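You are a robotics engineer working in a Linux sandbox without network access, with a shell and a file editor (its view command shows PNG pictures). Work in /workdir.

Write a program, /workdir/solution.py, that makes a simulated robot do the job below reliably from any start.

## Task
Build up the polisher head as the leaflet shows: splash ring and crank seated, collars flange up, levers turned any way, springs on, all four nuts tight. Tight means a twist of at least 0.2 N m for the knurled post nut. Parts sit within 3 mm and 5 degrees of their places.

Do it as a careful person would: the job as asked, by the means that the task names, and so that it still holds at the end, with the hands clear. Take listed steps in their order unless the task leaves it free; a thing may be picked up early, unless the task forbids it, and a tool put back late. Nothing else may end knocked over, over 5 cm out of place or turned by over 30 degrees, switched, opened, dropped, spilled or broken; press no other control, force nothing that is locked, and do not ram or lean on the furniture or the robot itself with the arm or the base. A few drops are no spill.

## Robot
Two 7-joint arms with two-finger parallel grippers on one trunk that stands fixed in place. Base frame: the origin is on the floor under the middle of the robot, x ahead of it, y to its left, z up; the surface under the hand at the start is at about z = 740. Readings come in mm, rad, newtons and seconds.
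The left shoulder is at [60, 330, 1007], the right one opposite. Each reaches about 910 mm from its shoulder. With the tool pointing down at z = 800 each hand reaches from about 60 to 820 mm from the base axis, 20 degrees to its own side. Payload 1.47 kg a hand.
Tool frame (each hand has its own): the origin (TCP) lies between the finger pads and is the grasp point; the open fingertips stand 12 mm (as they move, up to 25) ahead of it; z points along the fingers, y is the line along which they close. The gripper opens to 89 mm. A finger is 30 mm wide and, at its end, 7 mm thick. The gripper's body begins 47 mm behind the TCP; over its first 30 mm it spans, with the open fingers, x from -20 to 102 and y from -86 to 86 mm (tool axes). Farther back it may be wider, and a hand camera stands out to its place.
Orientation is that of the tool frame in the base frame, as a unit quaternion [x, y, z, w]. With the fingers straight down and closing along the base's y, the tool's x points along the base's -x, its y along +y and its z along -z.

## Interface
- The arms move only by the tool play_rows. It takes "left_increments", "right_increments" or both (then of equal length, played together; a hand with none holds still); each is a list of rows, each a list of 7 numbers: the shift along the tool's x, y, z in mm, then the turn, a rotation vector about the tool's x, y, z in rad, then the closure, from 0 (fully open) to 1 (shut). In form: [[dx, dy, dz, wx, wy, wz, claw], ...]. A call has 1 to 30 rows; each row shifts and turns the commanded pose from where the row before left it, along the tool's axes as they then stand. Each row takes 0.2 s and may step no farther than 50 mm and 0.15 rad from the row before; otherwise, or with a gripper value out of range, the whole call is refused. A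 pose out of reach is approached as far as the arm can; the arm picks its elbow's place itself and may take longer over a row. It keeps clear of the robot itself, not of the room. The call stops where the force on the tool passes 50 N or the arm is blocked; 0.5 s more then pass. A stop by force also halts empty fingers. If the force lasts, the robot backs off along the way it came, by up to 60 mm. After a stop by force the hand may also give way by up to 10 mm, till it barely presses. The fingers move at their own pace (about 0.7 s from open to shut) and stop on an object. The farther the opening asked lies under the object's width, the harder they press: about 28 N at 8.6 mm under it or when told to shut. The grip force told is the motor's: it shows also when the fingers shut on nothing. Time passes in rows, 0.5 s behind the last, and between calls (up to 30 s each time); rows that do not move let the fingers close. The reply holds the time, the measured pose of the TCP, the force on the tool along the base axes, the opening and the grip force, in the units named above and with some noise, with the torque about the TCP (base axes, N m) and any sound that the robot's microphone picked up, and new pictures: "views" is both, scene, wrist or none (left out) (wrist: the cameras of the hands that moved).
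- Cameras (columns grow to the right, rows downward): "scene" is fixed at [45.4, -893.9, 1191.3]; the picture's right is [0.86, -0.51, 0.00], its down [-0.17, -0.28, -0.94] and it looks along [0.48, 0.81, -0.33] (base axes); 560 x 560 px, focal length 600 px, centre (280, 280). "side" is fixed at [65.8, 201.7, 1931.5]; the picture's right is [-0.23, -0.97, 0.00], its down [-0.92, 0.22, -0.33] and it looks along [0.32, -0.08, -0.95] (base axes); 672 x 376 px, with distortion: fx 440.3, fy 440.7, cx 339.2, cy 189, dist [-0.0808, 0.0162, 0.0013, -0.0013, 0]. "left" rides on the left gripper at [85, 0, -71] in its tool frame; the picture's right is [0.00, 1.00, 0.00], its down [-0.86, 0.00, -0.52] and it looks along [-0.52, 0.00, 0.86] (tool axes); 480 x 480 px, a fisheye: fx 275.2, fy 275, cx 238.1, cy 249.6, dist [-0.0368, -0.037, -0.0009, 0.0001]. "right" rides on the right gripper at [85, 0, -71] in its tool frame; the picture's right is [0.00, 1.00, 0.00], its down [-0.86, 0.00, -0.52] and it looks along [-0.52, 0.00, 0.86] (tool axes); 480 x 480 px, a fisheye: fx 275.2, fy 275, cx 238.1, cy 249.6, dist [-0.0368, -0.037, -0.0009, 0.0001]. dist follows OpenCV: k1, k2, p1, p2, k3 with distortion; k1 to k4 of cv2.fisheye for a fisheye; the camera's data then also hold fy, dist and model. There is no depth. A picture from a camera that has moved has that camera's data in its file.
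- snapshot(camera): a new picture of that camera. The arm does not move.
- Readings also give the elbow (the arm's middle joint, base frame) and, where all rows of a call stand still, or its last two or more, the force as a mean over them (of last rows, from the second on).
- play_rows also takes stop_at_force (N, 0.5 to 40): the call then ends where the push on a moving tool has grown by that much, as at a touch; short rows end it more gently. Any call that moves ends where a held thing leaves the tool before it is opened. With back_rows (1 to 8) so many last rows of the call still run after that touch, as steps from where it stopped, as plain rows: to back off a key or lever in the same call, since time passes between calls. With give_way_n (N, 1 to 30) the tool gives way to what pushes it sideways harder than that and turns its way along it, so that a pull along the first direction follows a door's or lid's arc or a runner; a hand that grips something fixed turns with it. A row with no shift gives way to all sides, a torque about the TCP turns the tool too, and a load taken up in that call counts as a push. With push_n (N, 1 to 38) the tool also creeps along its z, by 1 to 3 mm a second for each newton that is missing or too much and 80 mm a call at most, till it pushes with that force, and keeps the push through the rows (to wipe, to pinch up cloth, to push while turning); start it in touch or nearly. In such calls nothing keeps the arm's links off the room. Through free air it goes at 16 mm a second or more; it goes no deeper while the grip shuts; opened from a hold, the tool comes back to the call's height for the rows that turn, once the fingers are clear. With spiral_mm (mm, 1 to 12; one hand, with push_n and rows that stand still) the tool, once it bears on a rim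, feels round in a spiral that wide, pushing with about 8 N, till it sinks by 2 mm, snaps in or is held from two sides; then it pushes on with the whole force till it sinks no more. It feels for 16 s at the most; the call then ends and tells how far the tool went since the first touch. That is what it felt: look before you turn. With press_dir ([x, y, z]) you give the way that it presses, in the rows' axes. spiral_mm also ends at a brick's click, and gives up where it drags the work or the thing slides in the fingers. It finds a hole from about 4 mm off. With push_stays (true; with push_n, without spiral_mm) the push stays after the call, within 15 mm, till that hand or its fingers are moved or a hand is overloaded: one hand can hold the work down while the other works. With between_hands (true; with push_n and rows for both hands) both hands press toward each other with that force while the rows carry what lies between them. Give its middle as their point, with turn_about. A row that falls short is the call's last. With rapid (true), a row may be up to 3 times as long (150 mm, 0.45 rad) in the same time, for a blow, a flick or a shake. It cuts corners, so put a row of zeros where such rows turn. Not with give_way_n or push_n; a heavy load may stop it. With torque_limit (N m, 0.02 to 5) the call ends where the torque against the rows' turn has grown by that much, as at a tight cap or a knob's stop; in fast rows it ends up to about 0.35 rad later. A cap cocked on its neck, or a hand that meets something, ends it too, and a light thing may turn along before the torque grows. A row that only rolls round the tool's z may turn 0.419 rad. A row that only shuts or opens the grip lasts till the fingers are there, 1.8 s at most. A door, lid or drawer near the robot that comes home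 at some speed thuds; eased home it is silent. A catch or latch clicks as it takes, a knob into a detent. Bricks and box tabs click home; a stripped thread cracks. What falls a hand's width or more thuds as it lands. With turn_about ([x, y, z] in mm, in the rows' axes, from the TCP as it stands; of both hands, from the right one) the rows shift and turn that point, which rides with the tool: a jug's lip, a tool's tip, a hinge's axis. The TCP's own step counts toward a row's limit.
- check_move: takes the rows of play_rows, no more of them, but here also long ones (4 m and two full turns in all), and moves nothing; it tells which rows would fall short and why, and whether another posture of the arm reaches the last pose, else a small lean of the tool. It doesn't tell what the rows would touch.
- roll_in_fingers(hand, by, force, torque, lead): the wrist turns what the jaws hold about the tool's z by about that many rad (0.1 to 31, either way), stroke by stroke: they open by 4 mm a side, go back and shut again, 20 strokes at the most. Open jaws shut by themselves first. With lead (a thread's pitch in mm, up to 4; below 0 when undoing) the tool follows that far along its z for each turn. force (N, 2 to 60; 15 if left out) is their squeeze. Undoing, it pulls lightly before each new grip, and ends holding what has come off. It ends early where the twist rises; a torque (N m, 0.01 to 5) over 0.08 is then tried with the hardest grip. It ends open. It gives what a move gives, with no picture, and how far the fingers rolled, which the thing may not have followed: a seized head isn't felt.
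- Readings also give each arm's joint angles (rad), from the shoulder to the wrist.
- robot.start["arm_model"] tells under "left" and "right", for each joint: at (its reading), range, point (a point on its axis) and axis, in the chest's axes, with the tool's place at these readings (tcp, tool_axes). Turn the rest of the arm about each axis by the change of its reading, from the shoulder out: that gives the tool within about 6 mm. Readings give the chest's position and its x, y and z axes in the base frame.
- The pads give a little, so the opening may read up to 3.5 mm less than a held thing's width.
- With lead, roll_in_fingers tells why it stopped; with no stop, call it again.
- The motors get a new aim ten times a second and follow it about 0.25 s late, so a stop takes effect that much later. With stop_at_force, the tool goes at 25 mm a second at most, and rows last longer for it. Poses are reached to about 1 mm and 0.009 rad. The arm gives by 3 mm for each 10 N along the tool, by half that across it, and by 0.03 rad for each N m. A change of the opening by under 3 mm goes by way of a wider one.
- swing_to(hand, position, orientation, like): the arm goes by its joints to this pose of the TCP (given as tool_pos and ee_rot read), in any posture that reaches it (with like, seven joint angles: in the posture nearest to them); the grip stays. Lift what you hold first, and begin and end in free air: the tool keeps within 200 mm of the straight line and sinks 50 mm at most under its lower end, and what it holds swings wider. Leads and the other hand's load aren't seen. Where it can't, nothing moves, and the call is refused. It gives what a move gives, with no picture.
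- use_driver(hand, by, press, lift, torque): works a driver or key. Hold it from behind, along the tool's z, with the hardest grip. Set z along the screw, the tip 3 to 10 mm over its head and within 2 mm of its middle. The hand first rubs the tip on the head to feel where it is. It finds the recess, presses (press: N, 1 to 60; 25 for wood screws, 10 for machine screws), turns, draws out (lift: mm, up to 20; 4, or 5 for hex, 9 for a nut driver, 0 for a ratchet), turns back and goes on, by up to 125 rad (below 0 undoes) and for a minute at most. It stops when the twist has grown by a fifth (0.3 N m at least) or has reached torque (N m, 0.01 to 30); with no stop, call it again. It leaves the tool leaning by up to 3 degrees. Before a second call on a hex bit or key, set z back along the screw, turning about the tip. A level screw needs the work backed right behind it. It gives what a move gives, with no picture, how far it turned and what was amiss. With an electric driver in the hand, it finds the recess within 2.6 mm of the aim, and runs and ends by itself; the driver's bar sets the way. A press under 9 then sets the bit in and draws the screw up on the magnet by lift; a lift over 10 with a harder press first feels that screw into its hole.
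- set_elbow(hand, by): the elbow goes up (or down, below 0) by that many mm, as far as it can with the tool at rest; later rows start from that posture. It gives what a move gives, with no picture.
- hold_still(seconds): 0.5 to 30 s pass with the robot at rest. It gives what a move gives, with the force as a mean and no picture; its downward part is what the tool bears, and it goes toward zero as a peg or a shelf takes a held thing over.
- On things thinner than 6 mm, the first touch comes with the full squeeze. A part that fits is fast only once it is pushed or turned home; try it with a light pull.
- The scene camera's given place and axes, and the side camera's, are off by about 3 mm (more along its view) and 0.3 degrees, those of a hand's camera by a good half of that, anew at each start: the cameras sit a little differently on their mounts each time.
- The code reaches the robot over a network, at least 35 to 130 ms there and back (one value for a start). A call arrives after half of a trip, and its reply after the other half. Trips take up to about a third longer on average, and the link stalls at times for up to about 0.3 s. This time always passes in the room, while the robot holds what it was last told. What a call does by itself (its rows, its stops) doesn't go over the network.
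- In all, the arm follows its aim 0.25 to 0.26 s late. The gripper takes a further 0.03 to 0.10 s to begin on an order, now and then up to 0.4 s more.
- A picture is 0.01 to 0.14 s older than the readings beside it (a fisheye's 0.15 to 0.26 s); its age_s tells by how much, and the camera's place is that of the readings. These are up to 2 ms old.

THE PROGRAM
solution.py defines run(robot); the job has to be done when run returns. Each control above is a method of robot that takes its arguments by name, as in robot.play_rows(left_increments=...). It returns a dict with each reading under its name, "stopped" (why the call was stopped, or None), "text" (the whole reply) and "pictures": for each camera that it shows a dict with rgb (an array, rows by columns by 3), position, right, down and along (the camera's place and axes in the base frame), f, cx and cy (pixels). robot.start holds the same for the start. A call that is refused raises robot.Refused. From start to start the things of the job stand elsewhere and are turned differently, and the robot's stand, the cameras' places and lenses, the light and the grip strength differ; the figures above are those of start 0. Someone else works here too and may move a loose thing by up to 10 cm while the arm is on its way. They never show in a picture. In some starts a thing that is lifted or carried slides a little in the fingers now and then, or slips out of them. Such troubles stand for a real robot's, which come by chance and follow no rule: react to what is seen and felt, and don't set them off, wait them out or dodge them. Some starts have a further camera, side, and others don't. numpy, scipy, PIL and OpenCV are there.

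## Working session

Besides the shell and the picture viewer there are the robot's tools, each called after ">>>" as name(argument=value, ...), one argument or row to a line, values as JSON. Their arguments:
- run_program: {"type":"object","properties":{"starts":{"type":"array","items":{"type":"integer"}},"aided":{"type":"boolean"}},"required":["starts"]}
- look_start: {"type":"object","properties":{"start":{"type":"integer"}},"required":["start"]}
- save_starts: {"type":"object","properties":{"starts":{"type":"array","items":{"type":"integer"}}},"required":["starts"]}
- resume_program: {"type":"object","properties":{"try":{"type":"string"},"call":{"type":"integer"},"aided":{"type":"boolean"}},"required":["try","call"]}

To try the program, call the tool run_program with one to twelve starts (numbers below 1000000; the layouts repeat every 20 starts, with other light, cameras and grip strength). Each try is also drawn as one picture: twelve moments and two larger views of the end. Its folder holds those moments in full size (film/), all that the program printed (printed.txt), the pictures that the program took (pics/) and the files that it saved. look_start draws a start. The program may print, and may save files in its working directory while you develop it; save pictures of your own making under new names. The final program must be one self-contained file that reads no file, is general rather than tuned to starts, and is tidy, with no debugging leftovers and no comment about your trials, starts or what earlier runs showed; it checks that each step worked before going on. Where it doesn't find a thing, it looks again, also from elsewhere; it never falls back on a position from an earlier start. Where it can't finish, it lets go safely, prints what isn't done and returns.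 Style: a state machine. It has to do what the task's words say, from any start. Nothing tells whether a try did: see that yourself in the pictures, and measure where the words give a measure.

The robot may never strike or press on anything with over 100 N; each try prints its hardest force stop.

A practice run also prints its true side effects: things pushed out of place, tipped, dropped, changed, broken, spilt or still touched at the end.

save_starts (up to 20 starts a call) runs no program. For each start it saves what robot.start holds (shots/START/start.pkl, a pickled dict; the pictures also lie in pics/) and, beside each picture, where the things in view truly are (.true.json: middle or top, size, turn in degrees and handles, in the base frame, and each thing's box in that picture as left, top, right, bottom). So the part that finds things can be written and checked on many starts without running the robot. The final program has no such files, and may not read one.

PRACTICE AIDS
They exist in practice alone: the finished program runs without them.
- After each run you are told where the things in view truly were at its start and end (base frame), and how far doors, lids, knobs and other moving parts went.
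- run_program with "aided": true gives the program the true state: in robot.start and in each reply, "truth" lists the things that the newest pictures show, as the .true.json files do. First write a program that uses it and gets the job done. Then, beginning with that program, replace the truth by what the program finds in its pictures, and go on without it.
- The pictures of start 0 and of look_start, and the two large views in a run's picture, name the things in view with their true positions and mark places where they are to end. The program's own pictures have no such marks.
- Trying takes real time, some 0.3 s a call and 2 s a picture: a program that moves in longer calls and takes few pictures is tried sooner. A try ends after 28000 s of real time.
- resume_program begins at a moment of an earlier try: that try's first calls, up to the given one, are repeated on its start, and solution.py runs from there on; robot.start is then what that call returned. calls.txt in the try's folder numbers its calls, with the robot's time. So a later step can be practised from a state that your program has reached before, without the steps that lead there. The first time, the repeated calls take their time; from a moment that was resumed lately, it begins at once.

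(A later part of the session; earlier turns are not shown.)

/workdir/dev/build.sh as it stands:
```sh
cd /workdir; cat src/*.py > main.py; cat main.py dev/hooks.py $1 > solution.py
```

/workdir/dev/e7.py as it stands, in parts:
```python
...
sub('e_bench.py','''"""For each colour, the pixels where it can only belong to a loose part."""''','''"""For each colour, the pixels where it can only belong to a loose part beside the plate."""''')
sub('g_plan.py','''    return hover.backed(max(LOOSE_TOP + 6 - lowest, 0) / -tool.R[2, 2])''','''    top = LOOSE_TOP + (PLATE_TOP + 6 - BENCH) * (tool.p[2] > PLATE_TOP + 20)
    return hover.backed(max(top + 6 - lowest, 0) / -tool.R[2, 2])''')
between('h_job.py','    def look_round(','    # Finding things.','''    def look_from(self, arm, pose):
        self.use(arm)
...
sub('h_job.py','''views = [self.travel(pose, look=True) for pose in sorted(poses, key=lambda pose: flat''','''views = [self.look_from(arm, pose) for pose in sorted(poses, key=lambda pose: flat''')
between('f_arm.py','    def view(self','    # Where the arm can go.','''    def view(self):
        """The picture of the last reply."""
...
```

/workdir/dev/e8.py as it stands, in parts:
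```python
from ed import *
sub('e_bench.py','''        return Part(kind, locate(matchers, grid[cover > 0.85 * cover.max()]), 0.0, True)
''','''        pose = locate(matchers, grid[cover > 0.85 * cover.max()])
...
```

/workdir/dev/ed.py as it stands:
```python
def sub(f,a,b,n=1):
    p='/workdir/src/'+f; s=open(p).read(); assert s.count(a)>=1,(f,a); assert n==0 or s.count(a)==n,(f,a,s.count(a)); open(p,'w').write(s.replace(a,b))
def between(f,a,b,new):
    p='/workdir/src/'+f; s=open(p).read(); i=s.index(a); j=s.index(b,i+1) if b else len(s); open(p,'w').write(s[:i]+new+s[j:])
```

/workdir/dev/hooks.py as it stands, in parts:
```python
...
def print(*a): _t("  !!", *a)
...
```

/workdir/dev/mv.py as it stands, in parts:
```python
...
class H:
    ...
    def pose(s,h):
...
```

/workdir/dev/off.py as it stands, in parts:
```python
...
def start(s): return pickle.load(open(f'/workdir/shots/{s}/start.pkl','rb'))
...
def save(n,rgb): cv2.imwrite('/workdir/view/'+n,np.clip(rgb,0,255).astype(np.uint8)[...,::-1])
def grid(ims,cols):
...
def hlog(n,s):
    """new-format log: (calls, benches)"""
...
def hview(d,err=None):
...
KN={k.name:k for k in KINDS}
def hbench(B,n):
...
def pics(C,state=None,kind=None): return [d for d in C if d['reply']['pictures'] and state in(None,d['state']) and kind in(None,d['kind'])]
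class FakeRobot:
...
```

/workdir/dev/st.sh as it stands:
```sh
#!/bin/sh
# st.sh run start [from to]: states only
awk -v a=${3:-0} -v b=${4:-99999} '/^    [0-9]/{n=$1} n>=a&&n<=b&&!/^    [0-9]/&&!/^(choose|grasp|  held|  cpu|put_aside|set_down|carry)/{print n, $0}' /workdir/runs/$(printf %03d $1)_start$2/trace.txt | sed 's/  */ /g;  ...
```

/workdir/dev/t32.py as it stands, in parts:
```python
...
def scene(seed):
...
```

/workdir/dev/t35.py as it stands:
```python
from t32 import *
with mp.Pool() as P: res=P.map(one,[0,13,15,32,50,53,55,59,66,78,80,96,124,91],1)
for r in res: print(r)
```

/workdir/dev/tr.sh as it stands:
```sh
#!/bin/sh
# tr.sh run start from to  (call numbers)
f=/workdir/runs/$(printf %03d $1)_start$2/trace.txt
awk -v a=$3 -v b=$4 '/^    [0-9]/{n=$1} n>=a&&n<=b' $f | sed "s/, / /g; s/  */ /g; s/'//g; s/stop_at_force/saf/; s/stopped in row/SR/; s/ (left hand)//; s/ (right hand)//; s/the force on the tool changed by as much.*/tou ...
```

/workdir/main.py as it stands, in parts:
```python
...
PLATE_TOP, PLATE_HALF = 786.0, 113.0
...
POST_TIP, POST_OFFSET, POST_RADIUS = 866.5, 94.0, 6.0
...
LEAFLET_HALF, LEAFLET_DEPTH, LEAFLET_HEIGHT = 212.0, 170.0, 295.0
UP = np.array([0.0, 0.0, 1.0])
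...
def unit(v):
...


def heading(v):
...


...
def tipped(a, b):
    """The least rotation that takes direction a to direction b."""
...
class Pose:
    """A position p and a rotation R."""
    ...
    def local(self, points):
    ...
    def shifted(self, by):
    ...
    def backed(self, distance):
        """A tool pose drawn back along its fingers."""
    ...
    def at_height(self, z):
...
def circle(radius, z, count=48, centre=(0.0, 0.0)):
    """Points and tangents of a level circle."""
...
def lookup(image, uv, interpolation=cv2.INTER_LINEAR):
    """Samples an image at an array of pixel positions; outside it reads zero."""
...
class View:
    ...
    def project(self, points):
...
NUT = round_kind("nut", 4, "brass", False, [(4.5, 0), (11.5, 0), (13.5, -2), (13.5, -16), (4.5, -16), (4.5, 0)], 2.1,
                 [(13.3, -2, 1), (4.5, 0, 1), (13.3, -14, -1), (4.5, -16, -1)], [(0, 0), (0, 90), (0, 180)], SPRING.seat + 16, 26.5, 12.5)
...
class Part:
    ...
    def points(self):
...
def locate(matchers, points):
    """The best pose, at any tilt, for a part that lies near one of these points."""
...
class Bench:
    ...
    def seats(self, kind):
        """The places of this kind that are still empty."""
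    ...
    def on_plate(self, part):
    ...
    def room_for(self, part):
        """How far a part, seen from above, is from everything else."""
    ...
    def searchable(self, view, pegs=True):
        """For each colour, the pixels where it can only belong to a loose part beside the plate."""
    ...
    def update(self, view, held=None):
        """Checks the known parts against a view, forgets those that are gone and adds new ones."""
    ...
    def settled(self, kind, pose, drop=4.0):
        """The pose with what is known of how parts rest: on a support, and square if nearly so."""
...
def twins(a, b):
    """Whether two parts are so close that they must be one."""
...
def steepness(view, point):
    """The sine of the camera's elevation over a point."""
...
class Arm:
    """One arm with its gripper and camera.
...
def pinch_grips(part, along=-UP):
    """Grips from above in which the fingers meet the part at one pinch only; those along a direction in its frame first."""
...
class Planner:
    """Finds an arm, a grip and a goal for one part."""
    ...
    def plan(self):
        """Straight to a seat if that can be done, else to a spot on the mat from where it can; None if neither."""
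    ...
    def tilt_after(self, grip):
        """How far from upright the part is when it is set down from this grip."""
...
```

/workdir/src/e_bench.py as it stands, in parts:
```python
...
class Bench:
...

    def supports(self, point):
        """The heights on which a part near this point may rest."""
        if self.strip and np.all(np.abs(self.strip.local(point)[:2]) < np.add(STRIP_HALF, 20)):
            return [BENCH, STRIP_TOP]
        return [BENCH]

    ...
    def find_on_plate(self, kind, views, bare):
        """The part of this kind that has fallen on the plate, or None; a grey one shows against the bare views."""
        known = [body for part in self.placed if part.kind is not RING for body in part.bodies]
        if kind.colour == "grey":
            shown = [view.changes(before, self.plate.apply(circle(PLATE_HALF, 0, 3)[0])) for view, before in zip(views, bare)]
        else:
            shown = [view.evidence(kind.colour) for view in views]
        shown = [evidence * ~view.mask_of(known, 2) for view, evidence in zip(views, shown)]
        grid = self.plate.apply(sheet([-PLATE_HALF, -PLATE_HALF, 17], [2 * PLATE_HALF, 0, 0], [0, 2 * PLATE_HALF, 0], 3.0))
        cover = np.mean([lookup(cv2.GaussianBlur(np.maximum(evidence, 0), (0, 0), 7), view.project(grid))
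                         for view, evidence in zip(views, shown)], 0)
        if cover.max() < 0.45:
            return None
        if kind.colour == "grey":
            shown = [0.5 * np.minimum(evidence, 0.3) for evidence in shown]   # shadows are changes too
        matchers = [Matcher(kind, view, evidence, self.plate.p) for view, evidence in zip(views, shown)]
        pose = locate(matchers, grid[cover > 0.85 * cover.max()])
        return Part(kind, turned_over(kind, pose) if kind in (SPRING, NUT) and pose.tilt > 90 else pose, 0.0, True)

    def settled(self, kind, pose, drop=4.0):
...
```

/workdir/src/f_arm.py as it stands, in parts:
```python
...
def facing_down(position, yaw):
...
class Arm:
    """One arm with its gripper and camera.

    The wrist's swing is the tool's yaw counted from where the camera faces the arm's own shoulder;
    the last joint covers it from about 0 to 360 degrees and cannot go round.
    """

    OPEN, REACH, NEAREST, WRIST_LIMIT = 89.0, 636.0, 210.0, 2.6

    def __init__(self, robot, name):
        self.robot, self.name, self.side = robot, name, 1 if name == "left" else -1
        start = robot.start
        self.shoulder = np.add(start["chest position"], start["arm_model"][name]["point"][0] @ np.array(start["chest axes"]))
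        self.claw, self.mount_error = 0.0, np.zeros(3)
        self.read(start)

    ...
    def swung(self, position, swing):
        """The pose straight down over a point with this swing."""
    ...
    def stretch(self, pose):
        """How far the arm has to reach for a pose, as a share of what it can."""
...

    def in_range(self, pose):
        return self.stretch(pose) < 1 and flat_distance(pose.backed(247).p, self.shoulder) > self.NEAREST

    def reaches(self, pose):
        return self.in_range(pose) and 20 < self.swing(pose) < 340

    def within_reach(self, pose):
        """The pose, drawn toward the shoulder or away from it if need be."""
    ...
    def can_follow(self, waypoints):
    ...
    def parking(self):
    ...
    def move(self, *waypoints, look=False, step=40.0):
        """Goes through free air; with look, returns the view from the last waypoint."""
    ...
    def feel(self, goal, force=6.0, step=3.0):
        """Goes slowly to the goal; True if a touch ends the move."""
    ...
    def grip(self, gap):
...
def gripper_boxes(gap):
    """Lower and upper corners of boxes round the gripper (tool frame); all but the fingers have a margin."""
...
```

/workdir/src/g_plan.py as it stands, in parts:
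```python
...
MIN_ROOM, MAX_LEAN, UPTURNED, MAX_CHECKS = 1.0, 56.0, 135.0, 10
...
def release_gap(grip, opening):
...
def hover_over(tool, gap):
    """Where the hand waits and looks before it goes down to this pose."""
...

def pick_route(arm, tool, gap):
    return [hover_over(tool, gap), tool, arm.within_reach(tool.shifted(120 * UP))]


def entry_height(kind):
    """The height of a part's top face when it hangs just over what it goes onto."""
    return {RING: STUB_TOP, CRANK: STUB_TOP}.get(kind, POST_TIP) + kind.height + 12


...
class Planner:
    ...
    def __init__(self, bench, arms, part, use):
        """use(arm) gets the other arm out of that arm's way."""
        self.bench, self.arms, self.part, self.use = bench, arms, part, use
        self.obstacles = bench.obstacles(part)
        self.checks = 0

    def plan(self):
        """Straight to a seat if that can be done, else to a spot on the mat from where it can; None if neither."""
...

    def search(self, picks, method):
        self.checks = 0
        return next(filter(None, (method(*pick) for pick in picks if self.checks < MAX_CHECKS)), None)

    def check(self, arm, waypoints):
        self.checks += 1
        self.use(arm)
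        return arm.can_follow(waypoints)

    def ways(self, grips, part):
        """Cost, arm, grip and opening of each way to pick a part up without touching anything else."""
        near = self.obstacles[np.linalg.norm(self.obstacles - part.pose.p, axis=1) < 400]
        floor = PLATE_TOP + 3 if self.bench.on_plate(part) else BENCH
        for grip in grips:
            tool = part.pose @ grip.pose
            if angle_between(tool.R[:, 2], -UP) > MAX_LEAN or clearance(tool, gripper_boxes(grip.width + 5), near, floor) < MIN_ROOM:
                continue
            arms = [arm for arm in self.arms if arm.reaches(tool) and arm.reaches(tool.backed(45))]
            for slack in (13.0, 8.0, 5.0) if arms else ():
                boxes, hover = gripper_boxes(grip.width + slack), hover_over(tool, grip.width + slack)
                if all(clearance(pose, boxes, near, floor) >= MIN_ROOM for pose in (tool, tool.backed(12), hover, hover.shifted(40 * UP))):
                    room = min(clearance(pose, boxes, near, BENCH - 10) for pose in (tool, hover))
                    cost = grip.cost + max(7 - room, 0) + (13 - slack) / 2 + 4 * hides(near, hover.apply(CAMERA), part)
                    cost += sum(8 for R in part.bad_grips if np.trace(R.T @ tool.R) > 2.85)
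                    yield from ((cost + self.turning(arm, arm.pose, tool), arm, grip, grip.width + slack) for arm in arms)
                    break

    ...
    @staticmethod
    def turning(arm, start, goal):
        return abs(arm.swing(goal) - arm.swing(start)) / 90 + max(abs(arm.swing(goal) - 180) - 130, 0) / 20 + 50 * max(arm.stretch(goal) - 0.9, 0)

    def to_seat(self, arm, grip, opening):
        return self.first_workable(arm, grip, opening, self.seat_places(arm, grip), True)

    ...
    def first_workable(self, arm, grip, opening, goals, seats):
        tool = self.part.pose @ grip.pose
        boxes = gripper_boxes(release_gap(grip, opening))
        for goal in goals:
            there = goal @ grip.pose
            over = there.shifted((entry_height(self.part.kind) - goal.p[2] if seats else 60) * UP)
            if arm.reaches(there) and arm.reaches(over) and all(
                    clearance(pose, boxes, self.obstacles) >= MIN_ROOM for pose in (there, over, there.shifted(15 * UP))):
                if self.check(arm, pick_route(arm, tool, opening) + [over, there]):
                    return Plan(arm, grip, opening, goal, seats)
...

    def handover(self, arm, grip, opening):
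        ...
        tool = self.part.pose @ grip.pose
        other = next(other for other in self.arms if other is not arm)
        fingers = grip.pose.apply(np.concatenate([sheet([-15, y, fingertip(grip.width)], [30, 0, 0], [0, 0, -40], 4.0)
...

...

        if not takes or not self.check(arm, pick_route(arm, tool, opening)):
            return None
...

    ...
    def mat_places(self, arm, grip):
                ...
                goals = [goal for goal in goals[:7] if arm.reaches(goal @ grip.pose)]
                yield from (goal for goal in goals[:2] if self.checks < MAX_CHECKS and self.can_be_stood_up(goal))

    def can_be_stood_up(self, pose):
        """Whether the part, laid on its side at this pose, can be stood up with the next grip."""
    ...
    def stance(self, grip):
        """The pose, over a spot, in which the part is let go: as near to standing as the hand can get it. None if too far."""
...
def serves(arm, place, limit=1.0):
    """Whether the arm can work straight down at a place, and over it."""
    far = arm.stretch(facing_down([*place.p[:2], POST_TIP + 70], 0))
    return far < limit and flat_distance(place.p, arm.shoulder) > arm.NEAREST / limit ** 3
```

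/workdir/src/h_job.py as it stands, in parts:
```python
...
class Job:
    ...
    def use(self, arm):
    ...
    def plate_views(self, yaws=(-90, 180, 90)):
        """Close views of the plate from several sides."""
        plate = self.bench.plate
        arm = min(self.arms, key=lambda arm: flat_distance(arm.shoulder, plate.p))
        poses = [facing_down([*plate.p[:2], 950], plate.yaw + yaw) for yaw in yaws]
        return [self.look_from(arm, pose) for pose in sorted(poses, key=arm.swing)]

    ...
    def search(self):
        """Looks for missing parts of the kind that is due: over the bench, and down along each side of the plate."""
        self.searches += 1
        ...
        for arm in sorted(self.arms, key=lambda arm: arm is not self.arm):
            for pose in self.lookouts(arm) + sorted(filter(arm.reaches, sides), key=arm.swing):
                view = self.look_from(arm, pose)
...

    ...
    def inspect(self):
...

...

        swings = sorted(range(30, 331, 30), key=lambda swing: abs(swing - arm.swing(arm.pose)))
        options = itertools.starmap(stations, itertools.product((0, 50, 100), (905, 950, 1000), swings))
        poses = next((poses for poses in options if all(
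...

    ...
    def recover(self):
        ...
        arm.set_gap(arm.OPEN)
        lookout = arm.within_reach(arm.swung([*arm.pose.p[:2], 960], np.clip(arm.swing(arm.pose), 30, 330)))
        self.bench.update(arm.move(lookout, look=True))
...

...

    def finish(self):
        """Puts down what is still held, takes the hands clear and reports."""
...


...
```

```bash
cd /workdir; sh dev/st.sh 25 83 148 231 | head -20; sh dev/tr.sh 25 83 150 190 110 | grep PIC; cat dev/vi.py | head -20
```

```text
148 !! DROP collar [552 -7.8 940 ]
148 !! carry: the left hand did not get to its aim: dropped
148 recover 332s collar [492.3 498.6 770 ] tilt 0 yaw 0 f0.0
151 inspect 336s collar [313.1 213.8 770 ] tilt 0 yaw 0 f0.0
153 approach 341s collar [313.2 213 770 ] tilt 0 yaw 0 f0.0
156 plan right seat [ 566.6 -124 816 ] tilt 0 open 45.0 square True
161 seat 360s collar [313 213.8 770 ] tilt 0 yaw 0 f0.0
164 let_go 369s collar [313 213.8 770 ] tilt 0 yaw 0 f0.0
166 !! the collar is in place
166 inspect 372s collar [474 175.1 770 ] tilt 0 yaw -178 f0.5
169 approach 380s collar [473.7 176.7 770 ] tilt 0 yaw 0 f0.5
171 plan left seat [378.6 64 816 ] tilt 0 open 45.0 square True
176 seat 392s collar [474.6 176.6 770 ] tilt 0 yaw 0 f0.5
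179 let_go 401s collar [474.6 176.6 770 ] tilt 0 yaw 0 f0.5
185 !! the collar is in place
185 search 413s 
201 search_plate 468s 
204 search 481s 
223 search_plate 549s 
229 search 572s 
 151 336s l n3 [565.7 -121.8 960.9] F [-0.2 0.1 -0.9] Tz 0.03 g 89.2 j1 0.4 j1.4 PIC 
 152 339s l n12 [348.0 166.9 904.3] F [0.1 -0.2 -0.1] Tz -0.02 g 89.2 j1 -0.2 j0.8 PIC 
 153 341s l n5 [276.5 261.4 907.2] F [-0.1 -0.1 0.6] Tz 0.0 g 89.2 j1 -0.1 j0.6 PIC 
 156 350s r n25 [311.8 214.8 807.9] F [-0.3 0.0 0.1] Tz 0.02 g 44.8 j1 0.7 j-2.0 PIC 
 161 360s r n20 [568.3 -123.3 923.9] F [0.1 0.3 -1.2] Tz 0.01 g 31.8 j1 0.1 j-2.1 PIC 
 166 372s r n8 [565.0 -124.7 906.4] F [0.0 0.1 0.0] Tz 0.01 g 45.2 j1 0.1 j-2.1 PIC 
 168 378s l n12 [434.2 220.8 905.3] F [0.5 -0.3 0.3] Tz 0.01 g 89.2 j1 -0.3 j0.8 PIC 
 169 380s l n6 [512.8 130.5 903.2] F [-1.0 -0.6 -0.3] Tz -0.06 g 89.2 j1 -0.2 j1.2 PIC 
 171 384s l n8 [475.1 175.1 809.0] F [0.0 0.0 -0.3] Tz 0.01 g 45.1 j1 -0.3 j1.3 PIC 
 176 392s l n13 [378.5 62.8 920.1] F [0.6 0.9 -1.7] Tz -0.01 g 32.5 j1 -0.1 j1.1 PIC 
 181 404s l n8 [377.4 65.0 906.0] F [-1.2 -0.1 0.0] Tz -0.02 g 44.7 j1 -0.1 j1.1 PIC 
 186 418s l n26 [381.3 500.9 1022.0] F [-0.3 0.1 -0.1] Tz 0.04 g 88.5 j1 0.1 j-2.7 PIC 
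 187 421s l n11 [396.6 179.9 1026.5] F [-0.1 -1.3 -0.3] Tz 0.01 g 88.5 j1 0.5 j-2.7 PIC 
 188 424s l n10 [603.7 399.7 1022.4] F [-0.6 0.6 -0.1] Tz 0.0 g 88.5 j1 0.2 j-3.0 PIC 
 189 427s l n14 [421.0 -29.2 974.6] F [-0.1 -0.2 -0.3] Tz -0.01 g 88.5 j1 0.7 j-2.3 PIC 
 190 431s l n14 [473.0 -80.8 974.3] F [0.0 0.0 0.0] Tz 0.0 g 88.5 j1 0.8 j-0.8 PIC 
from off import *
# vi.py run start n1 n2 ... : crops round the part at the pictures at/after these calls
n,s=int(sys.argv[1]),int(sys.argv[2]);C,B=hlog(n,s);P=pics(C);ims=[]
for k in map(int,sys.argv[3:]):
    d=next(d for d in P if d['n']>=k);v=hview(d);p=Part(KN[d['kind']],v.tool@Pose(*d['held']) if d['held'] else Pose(*d['part']))
    T=[t for t in d['reply'].get('truth',[]) if d['kind'] in t['name']];t=T and min(T,key=lambda t:np.linalg.norm(t['centre']-p.pose.p))
    print(d['n'],d['state'],p.pose.apply(CEN[d['kind']]),round(p.pose.tilt),t and (t['centre'],t['tilt'],t['size']))
    ims.append(crop(v,p,130,1.85,str(d['n'])))
save('a.png',grid(ims,4))
```

```bash
cd /workdir/dev; cat > t40.py <<'E'
from off import *
ims=[]
for s,pt in ((83,(700,-125,755)),(86,(670,87,750))):
    C,B=hlog(25,s);P=pics(C,'search');b=hbench(B,P[0]['n']);pt=np.array(pt,float)
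    print(s,'leaflet',b.leaflet.p,round(b.leaflet.yaw),b.leaflet.local(pt),'plate',b.plate.p)
    best=[]
    for d in P[:14]:
        v=hview(d);uv=v.project(pt[None]);m=b.searchable(v)['grey']
        r=(round(steepness(v,pt),2),float(lookup(v.clear,uv)[0]),float(lookup(np.float32(m),uv)[0]))
        if r[1]>0.5: best.append((r,d['n'],v,m))
    print([x[:2] for x in best])
    for r,n,v,m in sorted(best,key=lambda x:-x[0][0])[:2]:
        ims.append(v.rgb*(0.55+0.45*m[...,None]));cv2.circle(ims[-1],tuple(v.project(pt).astype(int)),22,(255,0,0),1)
save('a.png',cv2.resize(grid(ims,4),None,fx=.75,fy=.75))
E
python t40.py
```

```text
83 leaflet [712. -24. 740.] 0 [ -12. -101.   15.] plate [472.57 -30.02 786.  ]
[((0.61, 1.0, 0.0), 189), ((0.78, 1.0, 0.0), 190), ((0.91, 1.0, 0.0), 191), ((0.67, 1.0, 0.0), 192), ((0.59, 1.0, 0.0), 195), ((0.66, 1.0, 0.0), 196), ((0.84, 1.0, 0.0), 197), ((0.61, 1.0, 0.0), 198), ((0.67, 1.0, 0.0), 199), ((0.91, 1.0, 0.0), 200), ((0.78, 1.0, 0.0), 201)]
86 leaflet [680. 232. 740.] 2 [ -15.05 -144.56   10.  ] plate [422.16 220.83 786.  ]
[((0.69, 1.0, 0.0), 283), ((0.74, 1.0, 0.2822265625), 284), ((0.77, 1.0, 0.0), 285), ((0.86, 1.0, 0.0625), 286), ((0.63, 1.0, 0.0), 287), ((0.69, 1.0, 0.0), 292), ((0.59, 1.0, 0.0), 293), ((0.77, 1.0, 0.0), 295), ((0.63, 1.0, 0.0), 304), ((0.74, 1.0, 0.0), 305)]
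```

View /workdir/view/a.png

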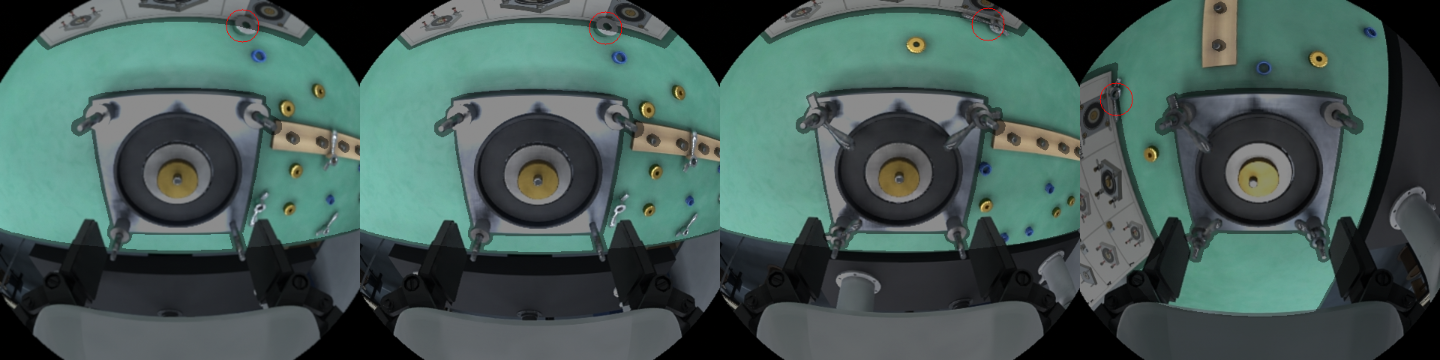

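```bash
cd /workdir; sh dev/st.sh 25 95 520 700 120 | grep -v "^[0-9]* search\|seat [0-9]*s\|recover" | head -48; python dev/vi.py 25 95 535 538 541 556 560 574 580 600
```

```text
525 pull_nut 1142s nut [ 284 -206.9 756 ] tilt 0 yaw 0 f0.5
527 !! pull_nut: the nut is upside down
534 inspect 1160s nut [ 284.2 -204.5 740 ] tilt 180 yaw -30 f1.0
538 approach 1173s nut [ 282.3 -205.2 740 ] tilt 180 yaw 180 f1.0
539 check: left hand would fall short: row 3, 4, 5, 6, 7 (row 3: the arm would meet the other arm; short by 167.0 mm and
539 check: left hand would fall short: row 3, 4, 5, 6, 7 (row 3: the arm would meet the other arm; short by 142.0 mm and
539 check: left hand would fall short: row 4, 5, 6, 7, 8, 9 (row 4: the arm would meet the other arm; short by 91.0 mm a
539 check: left hand would fall short: row 4, 5, 6, 7, 8, 9 (row 4: the arm would meet the other arm; short by 29.0 mm a
539 check: left hand would fall short: row 6, 7, 8, 9 (row 6: the arm would meet the other arm; short by 84.0 mm and 0.0
547 plan left MAT [ 306.8 -235.7 752.1] tilt 106 open 39.5 square False
556 inspect 1215s nut [ 301.2 -235.4 751.6] tilt 111 yaw -147 f1.5
559 approach 1226s nut [ 309.5 -236.6 753.5] tilt 90 yaw 175 f1.5
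560 check: left hand would fall short: row 3, 4, 5, 6, 7 (row 3: the arm would meet the other arm; short by 65.0 mm and 
560 check: left hand would fall short: row 3, 4, 5, 6, 7, 8 (row 3: the arm would meet the other arm; short by 65.0 mm a
560 check: left hand would fall short: row 3, 4, 5, 6, 7 (row 3: the arm would meet the other arm; short by 18.0 mm and 
560 check: left hand would fall short: row 3, 4, 5, 6, 7, 8 (row 3: the arm would meet the other arm; short by 104.0 mm 
560 check: left hand would fall short: row 3, 4, 5, 6, 7, 8 (row 3: the arm would meet the other arm; short by 65.0 mm a
560 check: left hand would fall short: row 3, 4, 5, 6, 7 (row 3: the arm would meet the other arm; short by 18.0 mm and 
560 check: left hand would fall short: row 3, 4, 5, 6, 7, 8 (row 3: the arm would meet the other arm; short by 104.0 mm 
560 check: left hand would fall short: row 3, 4, 5, 6 (row 3: the arm would meet the other arm; short by 61.0 mm and 0.0
560 check: left hand would fall short: row 3, 4, 5 (row 3: the arm would meet the other arm; short by 55.0 mm and 0.07 r
560 check: left hand would fall short: row 3, 4, 5 (row 3: the arm would meet the other arm; short by 55.0 mm and 0.07 r
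560 check: left hand would fall short: row 3, 4, 5, 6, 7 (row 3: the arm would meet the other arm; short by 65.0 mm and 
560 check: left hand would fall short: row 3, 4, 5, 6, 7, 8 (row 3: the arm would meet the other arm; short by 65.0 mm a
560 check: left hand would fall short: row 3, 4, 5, 6, 7 (row 3: the arm would meet the other arm; short by 18.0 mm and 
560 check: left hand would fall short: row 3, 4, 5, 6, 7, 8 (row 3: the arm would meet the other arm; short by 104.0 mm 
560 check: left hand would fall short: row 3, 4, 5, 6, 7, 8 (row 3: the arm would meet the other arm; short by 65.0 mm a
560 check: left hand would fall short: row 3, 4, 5, 6, 7 (row 3: the arm would meet the other arm; short by 18.0 mm and 
560 check: left hand would fall short: row 3, 4, 5, 6, 7, 8 (row 3: the arm would meet the other arm; short by 104.0 mm 
560 check: left hand would fall short: row 3, 4, 5, 6 (row 3: the arm would meet the other arm; short by 61.0 mm and 0.0
560 check: left hand would fall short: row 3, 4, 5 (row 3: the arm would meet the other arm; short by 55.0 mm and 0.07 r
560 check: left hand would fall short: row 3, 4, 5 (row 3: the arm would meet the other arm; short by 55.0 mm and 0.07 r
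560 !! no way was found to pick up a nut
560 inspect 1234s nut [ 309.5 -236.6 753.5] tilt 90 yaw 175 f2.5
583 approach 1244s nut [ 309.8 -236.1 753.5] tilt 90 yaw 175 f2.5
584 check: left hand would fall short: row 3, 4, 5, 6, 7 (row 3: the arm would meet the other arm; short by 62.0 mm and 
584 check: left hand would fall short: row 3, 4, 5, 6, 7, 8 (row 3: the arm would meet the other arm; short by 62.0 mm a
584 check: left hand would fall short: row 3, 4, 5, 6, 7 (row 3: the arm would meet the other arm; short by 15.0 mm and 
584 check: left hand would fall short: row 3, 4, 5, 6, 7, 8 (row 3: the arm would meet the other arm; short by 104.0 mm 
584 check: left hand would fall short: row 3, 4, 5, 6, 7, 8 (row 3: the arm would meet the other arm; short by 62.0 mm a
584 check: left hand would fall short: row 3, 4, 5, 6, 7 (row 3: the arm would meet the other arm; short by 15.0 mm and 
584 check: left hand would fall short: row 3, 4, 5, 6, 7, 8 (row 3: the arm would meet the other arm; short by 104.0 mm 
584 check: left hand would fall short: row 3, 4, 5, 6 (row 3: the arm would meet the other arm; short by 58.0 mm and 0.0
584 check: left hand would fall short: row 3, 4, 5 (row 3: the arm would meet the other arm; short by 52.0 mm and 0.052 
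584 check: left hand would fall short: row 3, 4, 5 (row 3: the arm would meet the other arm; short by 52.0 mm and 0.052 
584 check: left hand would fall short: row 3, 4, 5, 6, 7 (row 3: the arm would meet the other arm; short by 62.0 mm and 
584 check: left hand would fall short: row 3, 4, 5, 6, 7, 8 (row 3: the arm would meet the other arm; short by 62.0 mm a
584 check: left hand would fall short: row 3, 4, 5, 6, 7 (row 3: the arm would meet the other arm; short by 15.0 mm and 
537 inspect [ 284.22 -204.46  748.  ] 180 ([283.0, -204.0, 748.0], 180, [27.0, 27.0, 16.0])
538 inspect [ 284.22 -204.46  748.  ] 180 ([283.0, -204.0, 748.0], 180, [27.0, 27.0, 16.0])
547 approach [ 282.27 -205.22  748.  ] 180 ([283.0, -204.0, 748.0], 180, [27.0, 27.0, 16.0])
558 inspect [ 308.71 -235.59  754.4 ] 111 ([320.0, -237.0, 754.0], 90, [27.0, 27.0, 16.0])
582 inspect [ 317.43 -237.2   753.46] 90 ([320.0, -237.0, 754.0], 90, [27.0, 27.0, 16.0])
582 inspect [ 317.43 -237.2   753.46] 90 ([320.0, -237.0, 754.0], 90, [27.0, 27.0, 16.0])
582 inspect [ 317.43 -237.2   753.46] 90 ([320.0, -237.0, 754.0], 90, [27.0, 27.0, 16.0])
606 inspect [ 317.76 -236.83  753.46] 90 ([320.0, -237.0, 754.0], 90, [27.0, 27.0, 16.0])
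```

```bash
cd /workdir; cat > dev/e9.py <<'E'
from ed import *
between('f_arm.py','    def in_range(','    def reaches(','''    def in_range(self, pose, limit=1.0):
        """Whether a pose is neither too far, nor too near the shoulder, nor across the body; a limit under 1 adds a margin."""
        flange, margin = pose.backed(247).p - self.shoulder, 1 - limit
        return (self.stretch(pose) < limit and np.hypot(*flange[:2]) > self.NEAREST + 200 * margin
                and -self.side * heading(flange) < self.ACROSS - 60 * margin)

''')
sub('f_arm.py','OPEN, REACH, NEAREST, WRIST_LIMIT = 89.0, 636.0, 210.0, 2.6','OPEN, REACH, NEAREST, ACROSS, WRIST_LIMIT = 89.0, 636.0, 210.0, 67.0, 2.6')
between('g_plan.py','    far = arm.stretch(',None,'''    return arm.in_range(facing_down([*place.p[:2], POST_TIP + 70], 0), limit)


''')
between('g_plan.py','    def search(self, picks','    def ways(','''    def search(self, picks, method):
        self.checks, self.failed = 0, []
        fresh = (pick for pick in picks if not any(arm is pick[0] and alike(R, pick[1].pose.R) for arm, R in self.failed))
        return next(filter(None, (method(*pick) for pick in fresh if self.checks < MAX_CHECKS)), None)

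    def check(self, arm, grip, opening, waypoints=()):
        """Asks the robot whether the arm can pick the part up and go on through the waypoints."""
        self.checks += 1
        self.use(arm)
        tool = self.part.pose @ grip.pose
        works = arm.can_follow([hover_over(tool, opening), tool, arm.within_reach(tool.shifted(120 * UP)), *waypoints])
        self.failed += [] if works else [(arm, grip.pose.R)]
        return works

''')
between('g_plan.py','def pick_route(','def entry_height','''def alike(R1, R2):
    """Whether two rotations are within about 25 degrees."""
    return np.trace(R1.T @ R2) > 2.8


''')
sub('g_plan.py','if np.trace(R.T @ tool.R) > 2.85)','if alike(R, tool.R))')
sub('g_plan.py','''        self.checks = 0

''','''        self.checks, self.failed = 0, []

''')
sub('g_plan.py','''        tool = self.part.pose @ grip.pose
        boxes = gripper_boxes(release_gap(grip, opening))
''','''        boxes = gripper_boxes(release_gap(grip, opening))
''')
sub('g_plan.py','self.check(arm, pick_route(arm, tool, opening) + [over, there])','self.check(arm, grip, opening, [over, there, there.backed(45)])')
sub('g_plan.py','''        tool = self.part.pose @ grip.pose
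        other = next''','''        other = next''')
sub('g_plan.py','self.check(arm, pick_route(arm, tool, opening))','self.check(arm, grip, opening)')
between('g_plan.py','    def turning(','    def to_seat(','''    def effort(arm, start, goal):
        """Grows with the wrist's turn and toward the ends of the arm's range."""
        swing, across = arm.swing(goal), -arm.side * heading(goal.p - arm.shoulder)
        return (abs(swing - arm.swing(start)) / 90 + max(abs(swing - 180) - 130, 0) / 20
                + 50 * max(arm.stretch(goal) - 0.9, 0) + max(across - 58, 0) / 2)

''')
sub('g_plan.py','self.turning(','self.effort(',0)
between('h_job.py','        lookout = arm.within_reach(','    def finish(','''        swing = np.clip(arm.swing(arm.pose), 30, 330)
        lookouts = [arm.within_reach(arm.swung([*arm.pose.p[:2], 960], swing)), arm.swung(arm.easy + 980 * UP, swing)]
        self.bench.update(arm.move(next((pose for pose in lookouts if arm.can_follow([pose])), arm.parking()), look=True))
        return self.choose

    def lift(self, height):
        """Takes the hand up: straight if the arm can, else aslant toward where it moves freely."""
        arm = self.arm
        up = arm.pose.at_height(max(arm.pose.p[2], height))
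        goals = [arm.within_reach(up.shifted(by * unit((arm.easy - up.p) * [1, 1, 0]))) for by in (0, 50, 120, 200)]
        arm.feel(next((goal for goal in goals if arm.can_follow([goal])), up), force=12.0, step=5.0)

''')
sub('f_arm.py','''        self.claw, self.mount_error''','''        self.easy = np.array([440.0, 180.0 * self.side, 0.0])   # a place over which it moves freely
        self.claw, self.mount_error''')
E
cd dev; python e9.py; cd ..; sh dev/build.sh; for x in "89 660 700" "97 350 362" "85 225 240" "93 355 365" "84 380 610"; do set -- $x; echo == $1; sh dev/st.sh 25 $1 $2 $3 125 | grep -v "seat [0-9]*s\|let_go\|in place\|dropped\|recover\|inspect\|plan .* seat" | sed 's/would fall short: row [0-9, ]*//; s/short by.*//' | uniq -c | cut -c6- | grep -v "approach.*\(spring\|lever\).*f0.0" | head -32; done
```

```text
== 89
 1 661 search_plate 1563s 
 1 667 approach 1584s nut [576.2 -99.7 801.1] tilt 7 yaw -81 f0.0
 1 667 !! no way was found to pick up a nut
 1 667 search_plate 1584s nut [576.2 -99.7 801.1] tilt 7 yaw -81 f1.0
 1 670 approach 1620s nut [576.1 -99.8 801.2] tilt 8 yaw -159 f1.0
 1 670 !! no way was found to pick up a nut
 1 670 search_plate 1620s nut [576.1 -99.8 801.2] tilt 8 yaw -159 f2.0
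 1 673 approach 1655s nut [576.1 -99.8 801.4] tilt 7 yaw -18 f2.0
 1 673 !! no way was found to pick up a nut
 1 673 search_plate 1655s nut [576.1 -99.8 801.4] tilt 7 yaw -18 f3.0
 1 676 approach 1691s nut [576 -99.8 801.4] tilt 6 yaw 135 f3.0
 1 676 !! no way was found to pick up a nut
 1 676 search 1691s 
 1 695 search_plate 1778s 
== 97
 1 354 search_plate 903s 
 1 357 !! no way was found to pick up a lever
 1 357 search_plate 915s lever [461.1 54.5 791.2] tilt 173 yaw -128 f1.0
 1 360 approach 955s lever [462.4 53.9 792.1] tilt 177 yaw -129 f1.0
 1 360 !! no way was found to pick up a lever
 1 360 search_plate 955s lever [462.4 53.9 792.1] tilt 177 yaw -129 f2.0
== 85
 1 227 !! DROP lever [ 542.6 -199 915 ]
 1 232 !! no way was found to pick up a lever
== 93
 1 359 approach 902s lever [ 311 -256.4 750.9] tilt 110 yaw 46 f0.5
 1 359 !! no way was found to pick up a lever
 1 361 approach 935s lever [ 311.1 -256.2 750.8] tilt 110 yaw 46 f1.5
 1 361 !! no way was found to pick up a lever
 1 363 approach 968s lever [ 310.9 -256.6 750.9] tilt 110 yaw 46 f2.5
 1 363 !! no way was found to pick up a lever
 1 365 approach 1001s lever [ 311 -256.2 750.9] tilt 110 yaw 46 f3.5
 1 365 !! no way was found to pick up a lever
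 1 365 search 1001s 
== 84
 1 384 pull_nut 851s nut [ 330.9 -375.6 756 ] tilt 0 yaw 0 f0.0
 1 386 !! pull_nut: the nut is upside down
 1 396 approach 876s nut [ 453.6 -524.9 756 ] tilt 0 yaw 0 f0.0
 1 417 approach 910s nut [ 364.9 -114.8 756 ] tilt 0 yaw 0 f0.0
 1 420 plan left MAT [ 358.9 -100.5 756 ] tilt 0 open 39.5 square False
 1 432 approach 953s nut [ 370 -219.7 756 ] tilt 0 yaw 0 f0.0
 1 441 !! DROP nut [ 369 -220.1 915 ]
 1 447 approach 984s nut [ 368.4 -224.9 756 ] tilt 0 yaw 0 f0.0
 1 470 approach 1035s nut [ 371.9 -370.8 740 ] tilt 180 yaw 180 f0.5
 1 472 plan right MAT [ 366 -368.1 752.1] tilt 106 open 39.5 square False
 1 478 !! DROP nut [ 390.7 -350.2 850 ]
 1 485 approach 1063s nut [ 388.1 -360.5 756 ] tilt 0 yaw 0 f0.0
 1 495 pull_nut 1090s nut [ 388 -360.6 756 ] tilt 0 yaw 0 f0.0
 1 497 !! pull_nut: the nut is upside down
 1 506 approach 1112s nut [ 389.2 -354.6 740 ] tilt 180 yaw 180 f0.5
 1 508 plan right MAT [ 380.7 -353.5 752.1] tilt 106 open 39.5 square False
 1 519 approach 1143s nut [ 359.5 -100.2 756 ] tilt 0 yaw 0 f0.5
 1 540 approach 1177s nut [ 384.1 -350.5 753.5] tilt 90 yaw 174 f1.0
 5 541 check: left hand (row 3: the arm would meet the other arm; 
 1 549 plan left MAT [ 391.2 -223.2 760.8] tilt 34 open 39.5 square False
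 1 555 !! DROP nut [ 377.7 -282.9 850 ]
 1 564 approach 1223s nut [ 365.8 -339.3 756 ] tilt 0 yaw 0 f0.0
 1 573 pull_nut 1240s nut [ 366.4 -339 756 ] tilt 0 yaw 0 f0.0
 1 575 !! pull_nut: the nut is upside down
 1 584 approach 1261s nut [ 374.3 -339.8 740 ] tilt 180 yaw 180 f0.5
 1 588 plan left MAT [ 365.9 -219.9 752.1] tilt 106 open 39.5 square False
 1 601 approach 1308s nut [ 370.8 -221.1 753.5] tilt 90 yaw -179 f1.0
20 602 check: left hand (row 3: the arm would meet the other arm; 
 1 602 !! no way was found to pick up a nut
```

```bash
cd /workdir/dev; cat > t41.py <<'E'
from off import *
import time,collections
def case(run,s,n):
    C,B=hlog(run,s);b=hbench(B,n);d=next(d for d in C if d['n']>n and d['part'] and d['state'] in('inspect','search_plate'))
    p=Part(KN[d['kind']],Pose(*d['part']));b.loose=[q for q in b.loose if not twins(q,p) and not b.on_plate(q)]+[p]
    R=FakeRobot(start(s%20));R.check_move=lambda **k:''
    return b,p,[Arm(R,'right'),Arm(R,'left')]
if __name__=='__main__':
  for c in ((25,97,357),(25,93,359),(25,85,232),(25,89,667)):
    b,p,arms=case(*c);P=Planner(b,arms,p,lambda a:None);t=time.time();pl=P.plan()
    print(c,p.kind.name,p.pose.p,round(p.pose.tilt),'axis',p.pose.R[:,2],'room',round(b.room_for(p)),pl and (pl.arm.name,pl.seats,bool(pl.taker),round(pl.goal.tilt)),round(time.time()-t))
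    G=pinch_grips(p);W=list(P.ways(G,p));print('  grips',len(G),'ways',len(W),collections.Counter((w[1].name,round(w[2].width),np.round(P.tilt_after(w[2]),-1)) for w in W))
E
OMP_NUM_THREADS=1 python t41.py | sed 's/np.float64//g'
```

```text
(25, 97, 357) lever [461.15  54.46 791.16] 173 axis [-0.1   0.07 -0.99] room 0 None 22
  grips 3040 ways 0 Counter()
(25, 93, 359) lever [ 310.99 -256.45  750.87] 110 axis [-0.68  0.64 -0.34] room 54 None 36
  grips 2222 ways 102 Counter({('right', 14, (90.0)): 44, ('left', 14, (90.0)): 42, ('right', 14, (110.0)): 8, ('right', 14, (80.0)): 3, ('left', 14, (80.0)): 3, ('left', 14, (110.0)): 2})
(25, 85, 232) lever [ 375.03 -386.97  759.92] 13 axis [-0.2  -0.1   0.97] room 35 ('right', True, False, 0) 0
  grips 3300 ways 285 Counter({('right', 24, (10.0)): 250, ('right', 14, (10.0)): 32, ('left', 24, (10.0)): 3})
(25, 89, 667) nut [576.22 -99.71 801.15] 7 axis [-0.01  0.13  0.99] room 0 None 20
  grips 4320 ways 0 Counter()
```

```bash
cd /workdir; cat > dev/e10.py <<'E'
from ed import *
sub('g_plan.py','''if self.checks < MAX_CHECKS and self.can_be_stood_up(goal))''','''if self.checks < MAX_CHECKS
                            and (self.part.failures > 2 or self.can_be_stood_up(goal)))''')
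sub('e_bench.py','''        pose = locate(matchers, grid[cover > 0.85 * cover.max()])
''','''        pose = locate(matchers, grid[cover > 0.85 * cover.max()])
        pose = pose.shifted(max(PLATE_TOP + 2 - Part(kind, pose).points[:, 2].min(), 0) * UP)
''')
sub('e_bench.py','''    def supports(self, point):''','''    def by_leaflet(self, point):
        return bool(self.leaflet) and self.leaflet.local(point)[0] > -45 and abs(self.leaflet.local(point)[1]) < LEAFLET_HALF + 20

    def nooks(self):
        """Poses of a hand from which it sees down along the sides of the plate and the foot of the leaflet."""
        poses = [facing_down([*self.plate.p[:2], 975], self.plate.yaw + yaw) @ Pose([50, 0, 0]) for yaw in (0, 90, 180, 270)]
        return poses + [self.leaflet @ facing_down([-50, y, 190], 180) for y in (-140, 0, 140) if self.leaflet]

    def supports(self, point):''')
sub('h_job.py','''        plate = self.bench.plate
        sides = [facing_down([*plate.p[:2], 975], plate.yaw + yaw) @ Pose([50, 0, 0]) for yaw in (0, 90, 180, 270)]
''','')
sub('h_job.py','filter(arm.reaches, sides)','filter(arm.reaches, self.bench.nooks())')
sub('h_job.py','''"""Looks for missing parts of the kind that is due: over the bench, and down along each side of the plate."""''','''"""Looks for missing parts of the kind that is due, over the whole bench and into its nooks."""''')
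sub('h_job.py','''        swings = sorted(range(30, 331, 30), key=lambda swing: abs(swing - arm.swing(arm.pose)))
''','''        best = 180 if self.bench.by_leaflet(middle) else arm.swing(arm.pose)   # steel does not show against the paper
        swings = sorted(range(30, 331, 30), key=lambda swing: abs(swing - best))
''')
E
cd dev; python e10.py; cd ..; sh dev/build.sh; cd dev; OMP_NUM_THREADS=1 python t41.py | grep -v grips; OMP_NUM_THREADS=1 timeout 500 python t32.py 0 150 | tail -42
```

```text
(25, 97, 357) lever [461.15  54.46 791.16] 173 axis [-0.1   0.07 -0.99] room 0 None 22
(25, 93, 359) lever [ 310.99 -256.45  750.87] 110 axis [-0.68  0.64 -0.34] room 54 None 37
(25, 85, 232) lever [ 375.03 -386.97  759.92] 13 axis [-0.2  -0.1   0.97] room 35 ('right', True, False, 0) 0
(25, 89, 667) nut [576.22 -99.71 801.15] 7 axis [-0.01  0.13  0.99] room 0 None 21
('collar', 84, 'mat34 seat') 1
('collar', 180, 'hand seat') 10
('crank', 0, 'seat') 3
('crank', 90, 'mat12 seat') 2
('crank', 90, 'mat24 seat') 1
('crank', 157, 'hand seat') 2
('lever', 13, 'mat13 seat') 2
('lever', 13, 'seat') 8
('lever', 90, 'mat12 seat') 4
('lever', 90, 'mat24 seat') 9
('lever', 90, 'mat26 seat') 1
('lever', 90, 'mat33 seat') 1
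('lever', 90, 'mat34 seat') 3
('lever', 90, 'mat41 seat') 1
('lever', 90, 'mat43 seat') 1
('lever', 180, 'hand seat') 11
('nut', 0, 'mat0 seat') 3
('nut', 0, 'seat') 10
('nut', 90, 'NONE') 1
('nut', 90, 'mat24 seat') 3
('nut', 90, 'mat34 seat') 7
('nut', 90, 'mat90 mat34 seat') 1
('nut', 180, 'NONE') 5
('nut', 180, 'mat106 mat34 seat') 8
('spring', 0, 'mat0 seat') 1
('spring', 0, 'seat') 20
('spring', 90, 'NONE') 3
('spring', 90, 'mat24 seat') 6
('spring', 90, 'mat34 mat0 seat') 1
('spring', 90, 'mat34 seat') 5
('spring', 90, 'mat90 mat24 seat') 3
(13, 'nut', 180, array([ -70., -198.]), 69) ['NONE'] 43
(15, 'nut', 180, array([-136.,  -75.]), 8) ['NONE'] 14
(16, 'spring', 90, array([  23., -248.]), 3) ['NONE'] 8
(26, 'nut', 90, array([ -58., -141.]), 4) ['NONE'] 17
(50, 'nut', 180, array([ -91., -185.]), 14) ['NONE'] 41
(59, 'nut', 180, array([ -70., -284.]), 86) ['NONE'] 35
(60, 'collar', 84, array([-152.,  -44.]), 1) ['NONE'] 27
(80, 'nut', 180, array([-137., -494.]), 170) ['NONE'] 26
(123, 'spring', 90, array([ -39., -123.]), 6) ['NONE'] 31
(138, 'spring', 90, array([-139.,  -74.]), 4) ['NONE'] 9
time [ 2.77 13.49 43.15]
```

```bash
cd /workdir; cat > dev/e11.py <<'E'
from ed import *
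between('g_plan.py','''            if abs(stance.tilt - 90) > 45:''','''    def tilt_after(''','''            goals = sorted((goal for goal in goals if arm.reaches(goal @ grip.pose)), key=lambda goal: self.effort(arm, start, goal @ grip.pose))
            if abs(stance.tilt - 90) < 45 and self.part.failures < 2:
                goals = filter(self.can_be_stood_up, goals)
            yield from goals

    def can_be_stood_up(self, pose):
        """Whether the part, laid on its side at this pose, can be stood up with the next grip, which leans toward its top."""
        leaning = Pose(pose.p, tipped(UP, -UP - pose.R[:, 2]))
        if self.checks >= MAX_CHECKS or not any(arm.in_range(leaning, 0.85) for arm in self.arms):
            return False
        self.checks += 0.3
        part = Part(self.part.kind, self.bench.settled(self.part.kind, pose, 10.0))
        return any(self.ways((grip for grip in pinch_grips(part)[:300] if self.tilt_after(grip) < 45), part))

''')
E
cd dev; python e11.py; cd ..; sh dev/build.sh; cd dev; sed -i 's/\[0,13,15.*91\]/[0,13,15,32,50,53,55,59,66,78,80,96,124,60,123]/' t35.py; OMP_NUM_THREADS=1 python t35.py;  OMP_NUM_THREADS=1 python t41.py | grep -v grips
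```

```text
((0, 'nut', 180, array([ -90., -421.]), 106), ['mat106', 'mat34', 'seat'], 4.770181655883789)
((13, 'nut', 180, array([ -70., -198.]), 69), ['mat106', 'mat34', 'seat'], 8.771203756332397)
((15, 'nut', 180, array([-136.,  -75.]), 8), ['NONE'], 14.144020318984985)
((32, 'nut', 180, array([-163., -148.]), 45), ['mat106', 'mat34', 'seat'], 10.333541870117188)
((50, 'nut', 180, array([ -91., -185.]), 14), ['mat106', 'mat34', 'seat'], 10.551668643951416)
((53, 'nut', 180, array([-144.,  -98.]), 13), ['mat106', 'mat34', 'seat'], 12.627064228057861)
((55, 'nut', 180, array([ -67., -337.]), 82), ['mat106', 'mat34', 'seat'], 8.949685335159302)
((59, 'nut', 180, array([ -70., -284.]), 86), ['mat106', 'mat34', 'seat'], 9.156595945358276)
((66, 'nut', 180, array([-125., -340.]), 141), ['mat106', 'mat34', 'seat'], 6.400867223739624)
((78, 'nut', 180, array([ -19., -180.]), 33), ['mat106', 'mat34', 'seat'], 10.80171275138855)
((80, 'nut', 180, array([-137., -494.]), 170), ['mat106', 'mat34', 'seat'], 6.168592214584351)
((96, 'nut', 180, array([-162., -136.]), 12), ['mat106', 'mat34', 'seat'], 12.148370027542114)
((124, 'nut', 180, array([ -55., -157.]), 28), ['mat106', 'mat34', 'seat'], 10.294496297836304)
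((60, 'collar', 84, array([-152.,  -44.]), 1), ['mat90', 'mat0', 'seat'], 20.21060848236084)
((123, 'spring', 90, array([ -39., -123.]), 6), ['mat90', 'mat24', 'seat'], 24.471546173095703)
(25, 97, 357) lever [461.15  54.46 791.16] 173 axis [-0.1   0.07 -0.99] room 0 None 22
(25, 93, 359) lever [ 310.99 -256.45  750.87] 110 axis [-0.68  0.64 -0.34] room 54 None 39
(25, 85, 232) lever [ 375.03 -386.97  759.92] 13 axis [-0.2  -0.1   0.97] room 35 ('right', True, False, 0) 0
(25, 89, 667) nut [576.22 -99.71 801.15] 7 axis [-0.01  0.13  0.99] room 0 None 20
```

```bash
cd /workdir/dev; cat > t33.py <<'E'
from t32 import *
import collections
b,p,arms=scene(15);P=Planner(b,arms,p,lambda a:None);print(p.pose.p,[s.p for s in b.seats(NUT)])
G=pinch_grips(p);W=list(P.ways(G,p));print('  grips',len(G),'ways',len(W),collections.Counter((w[1].name,round(w[2].width),np.round(P.tilt_after(w[2]),-1)) for w in W))
print(len(P.spots))
E
OMP_NUM_THREADS=1 python t33.py
```

```text
[ 285.94 -104.89  740.  ] [array([328.01,  63.88, 869.  ])]
  grips 4320 ways 0 Counter()
209
```

```bash
cd /workdir; sh dev/build.sh; python -c "import solution"; rm -f trace.txt log.pkl; rm -rf dev/src_026; cp -r src dev/src_026; rm -rf runs/02[0-1]_* runs/01[0-9]_*/pics
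```

```text
(no output)
```

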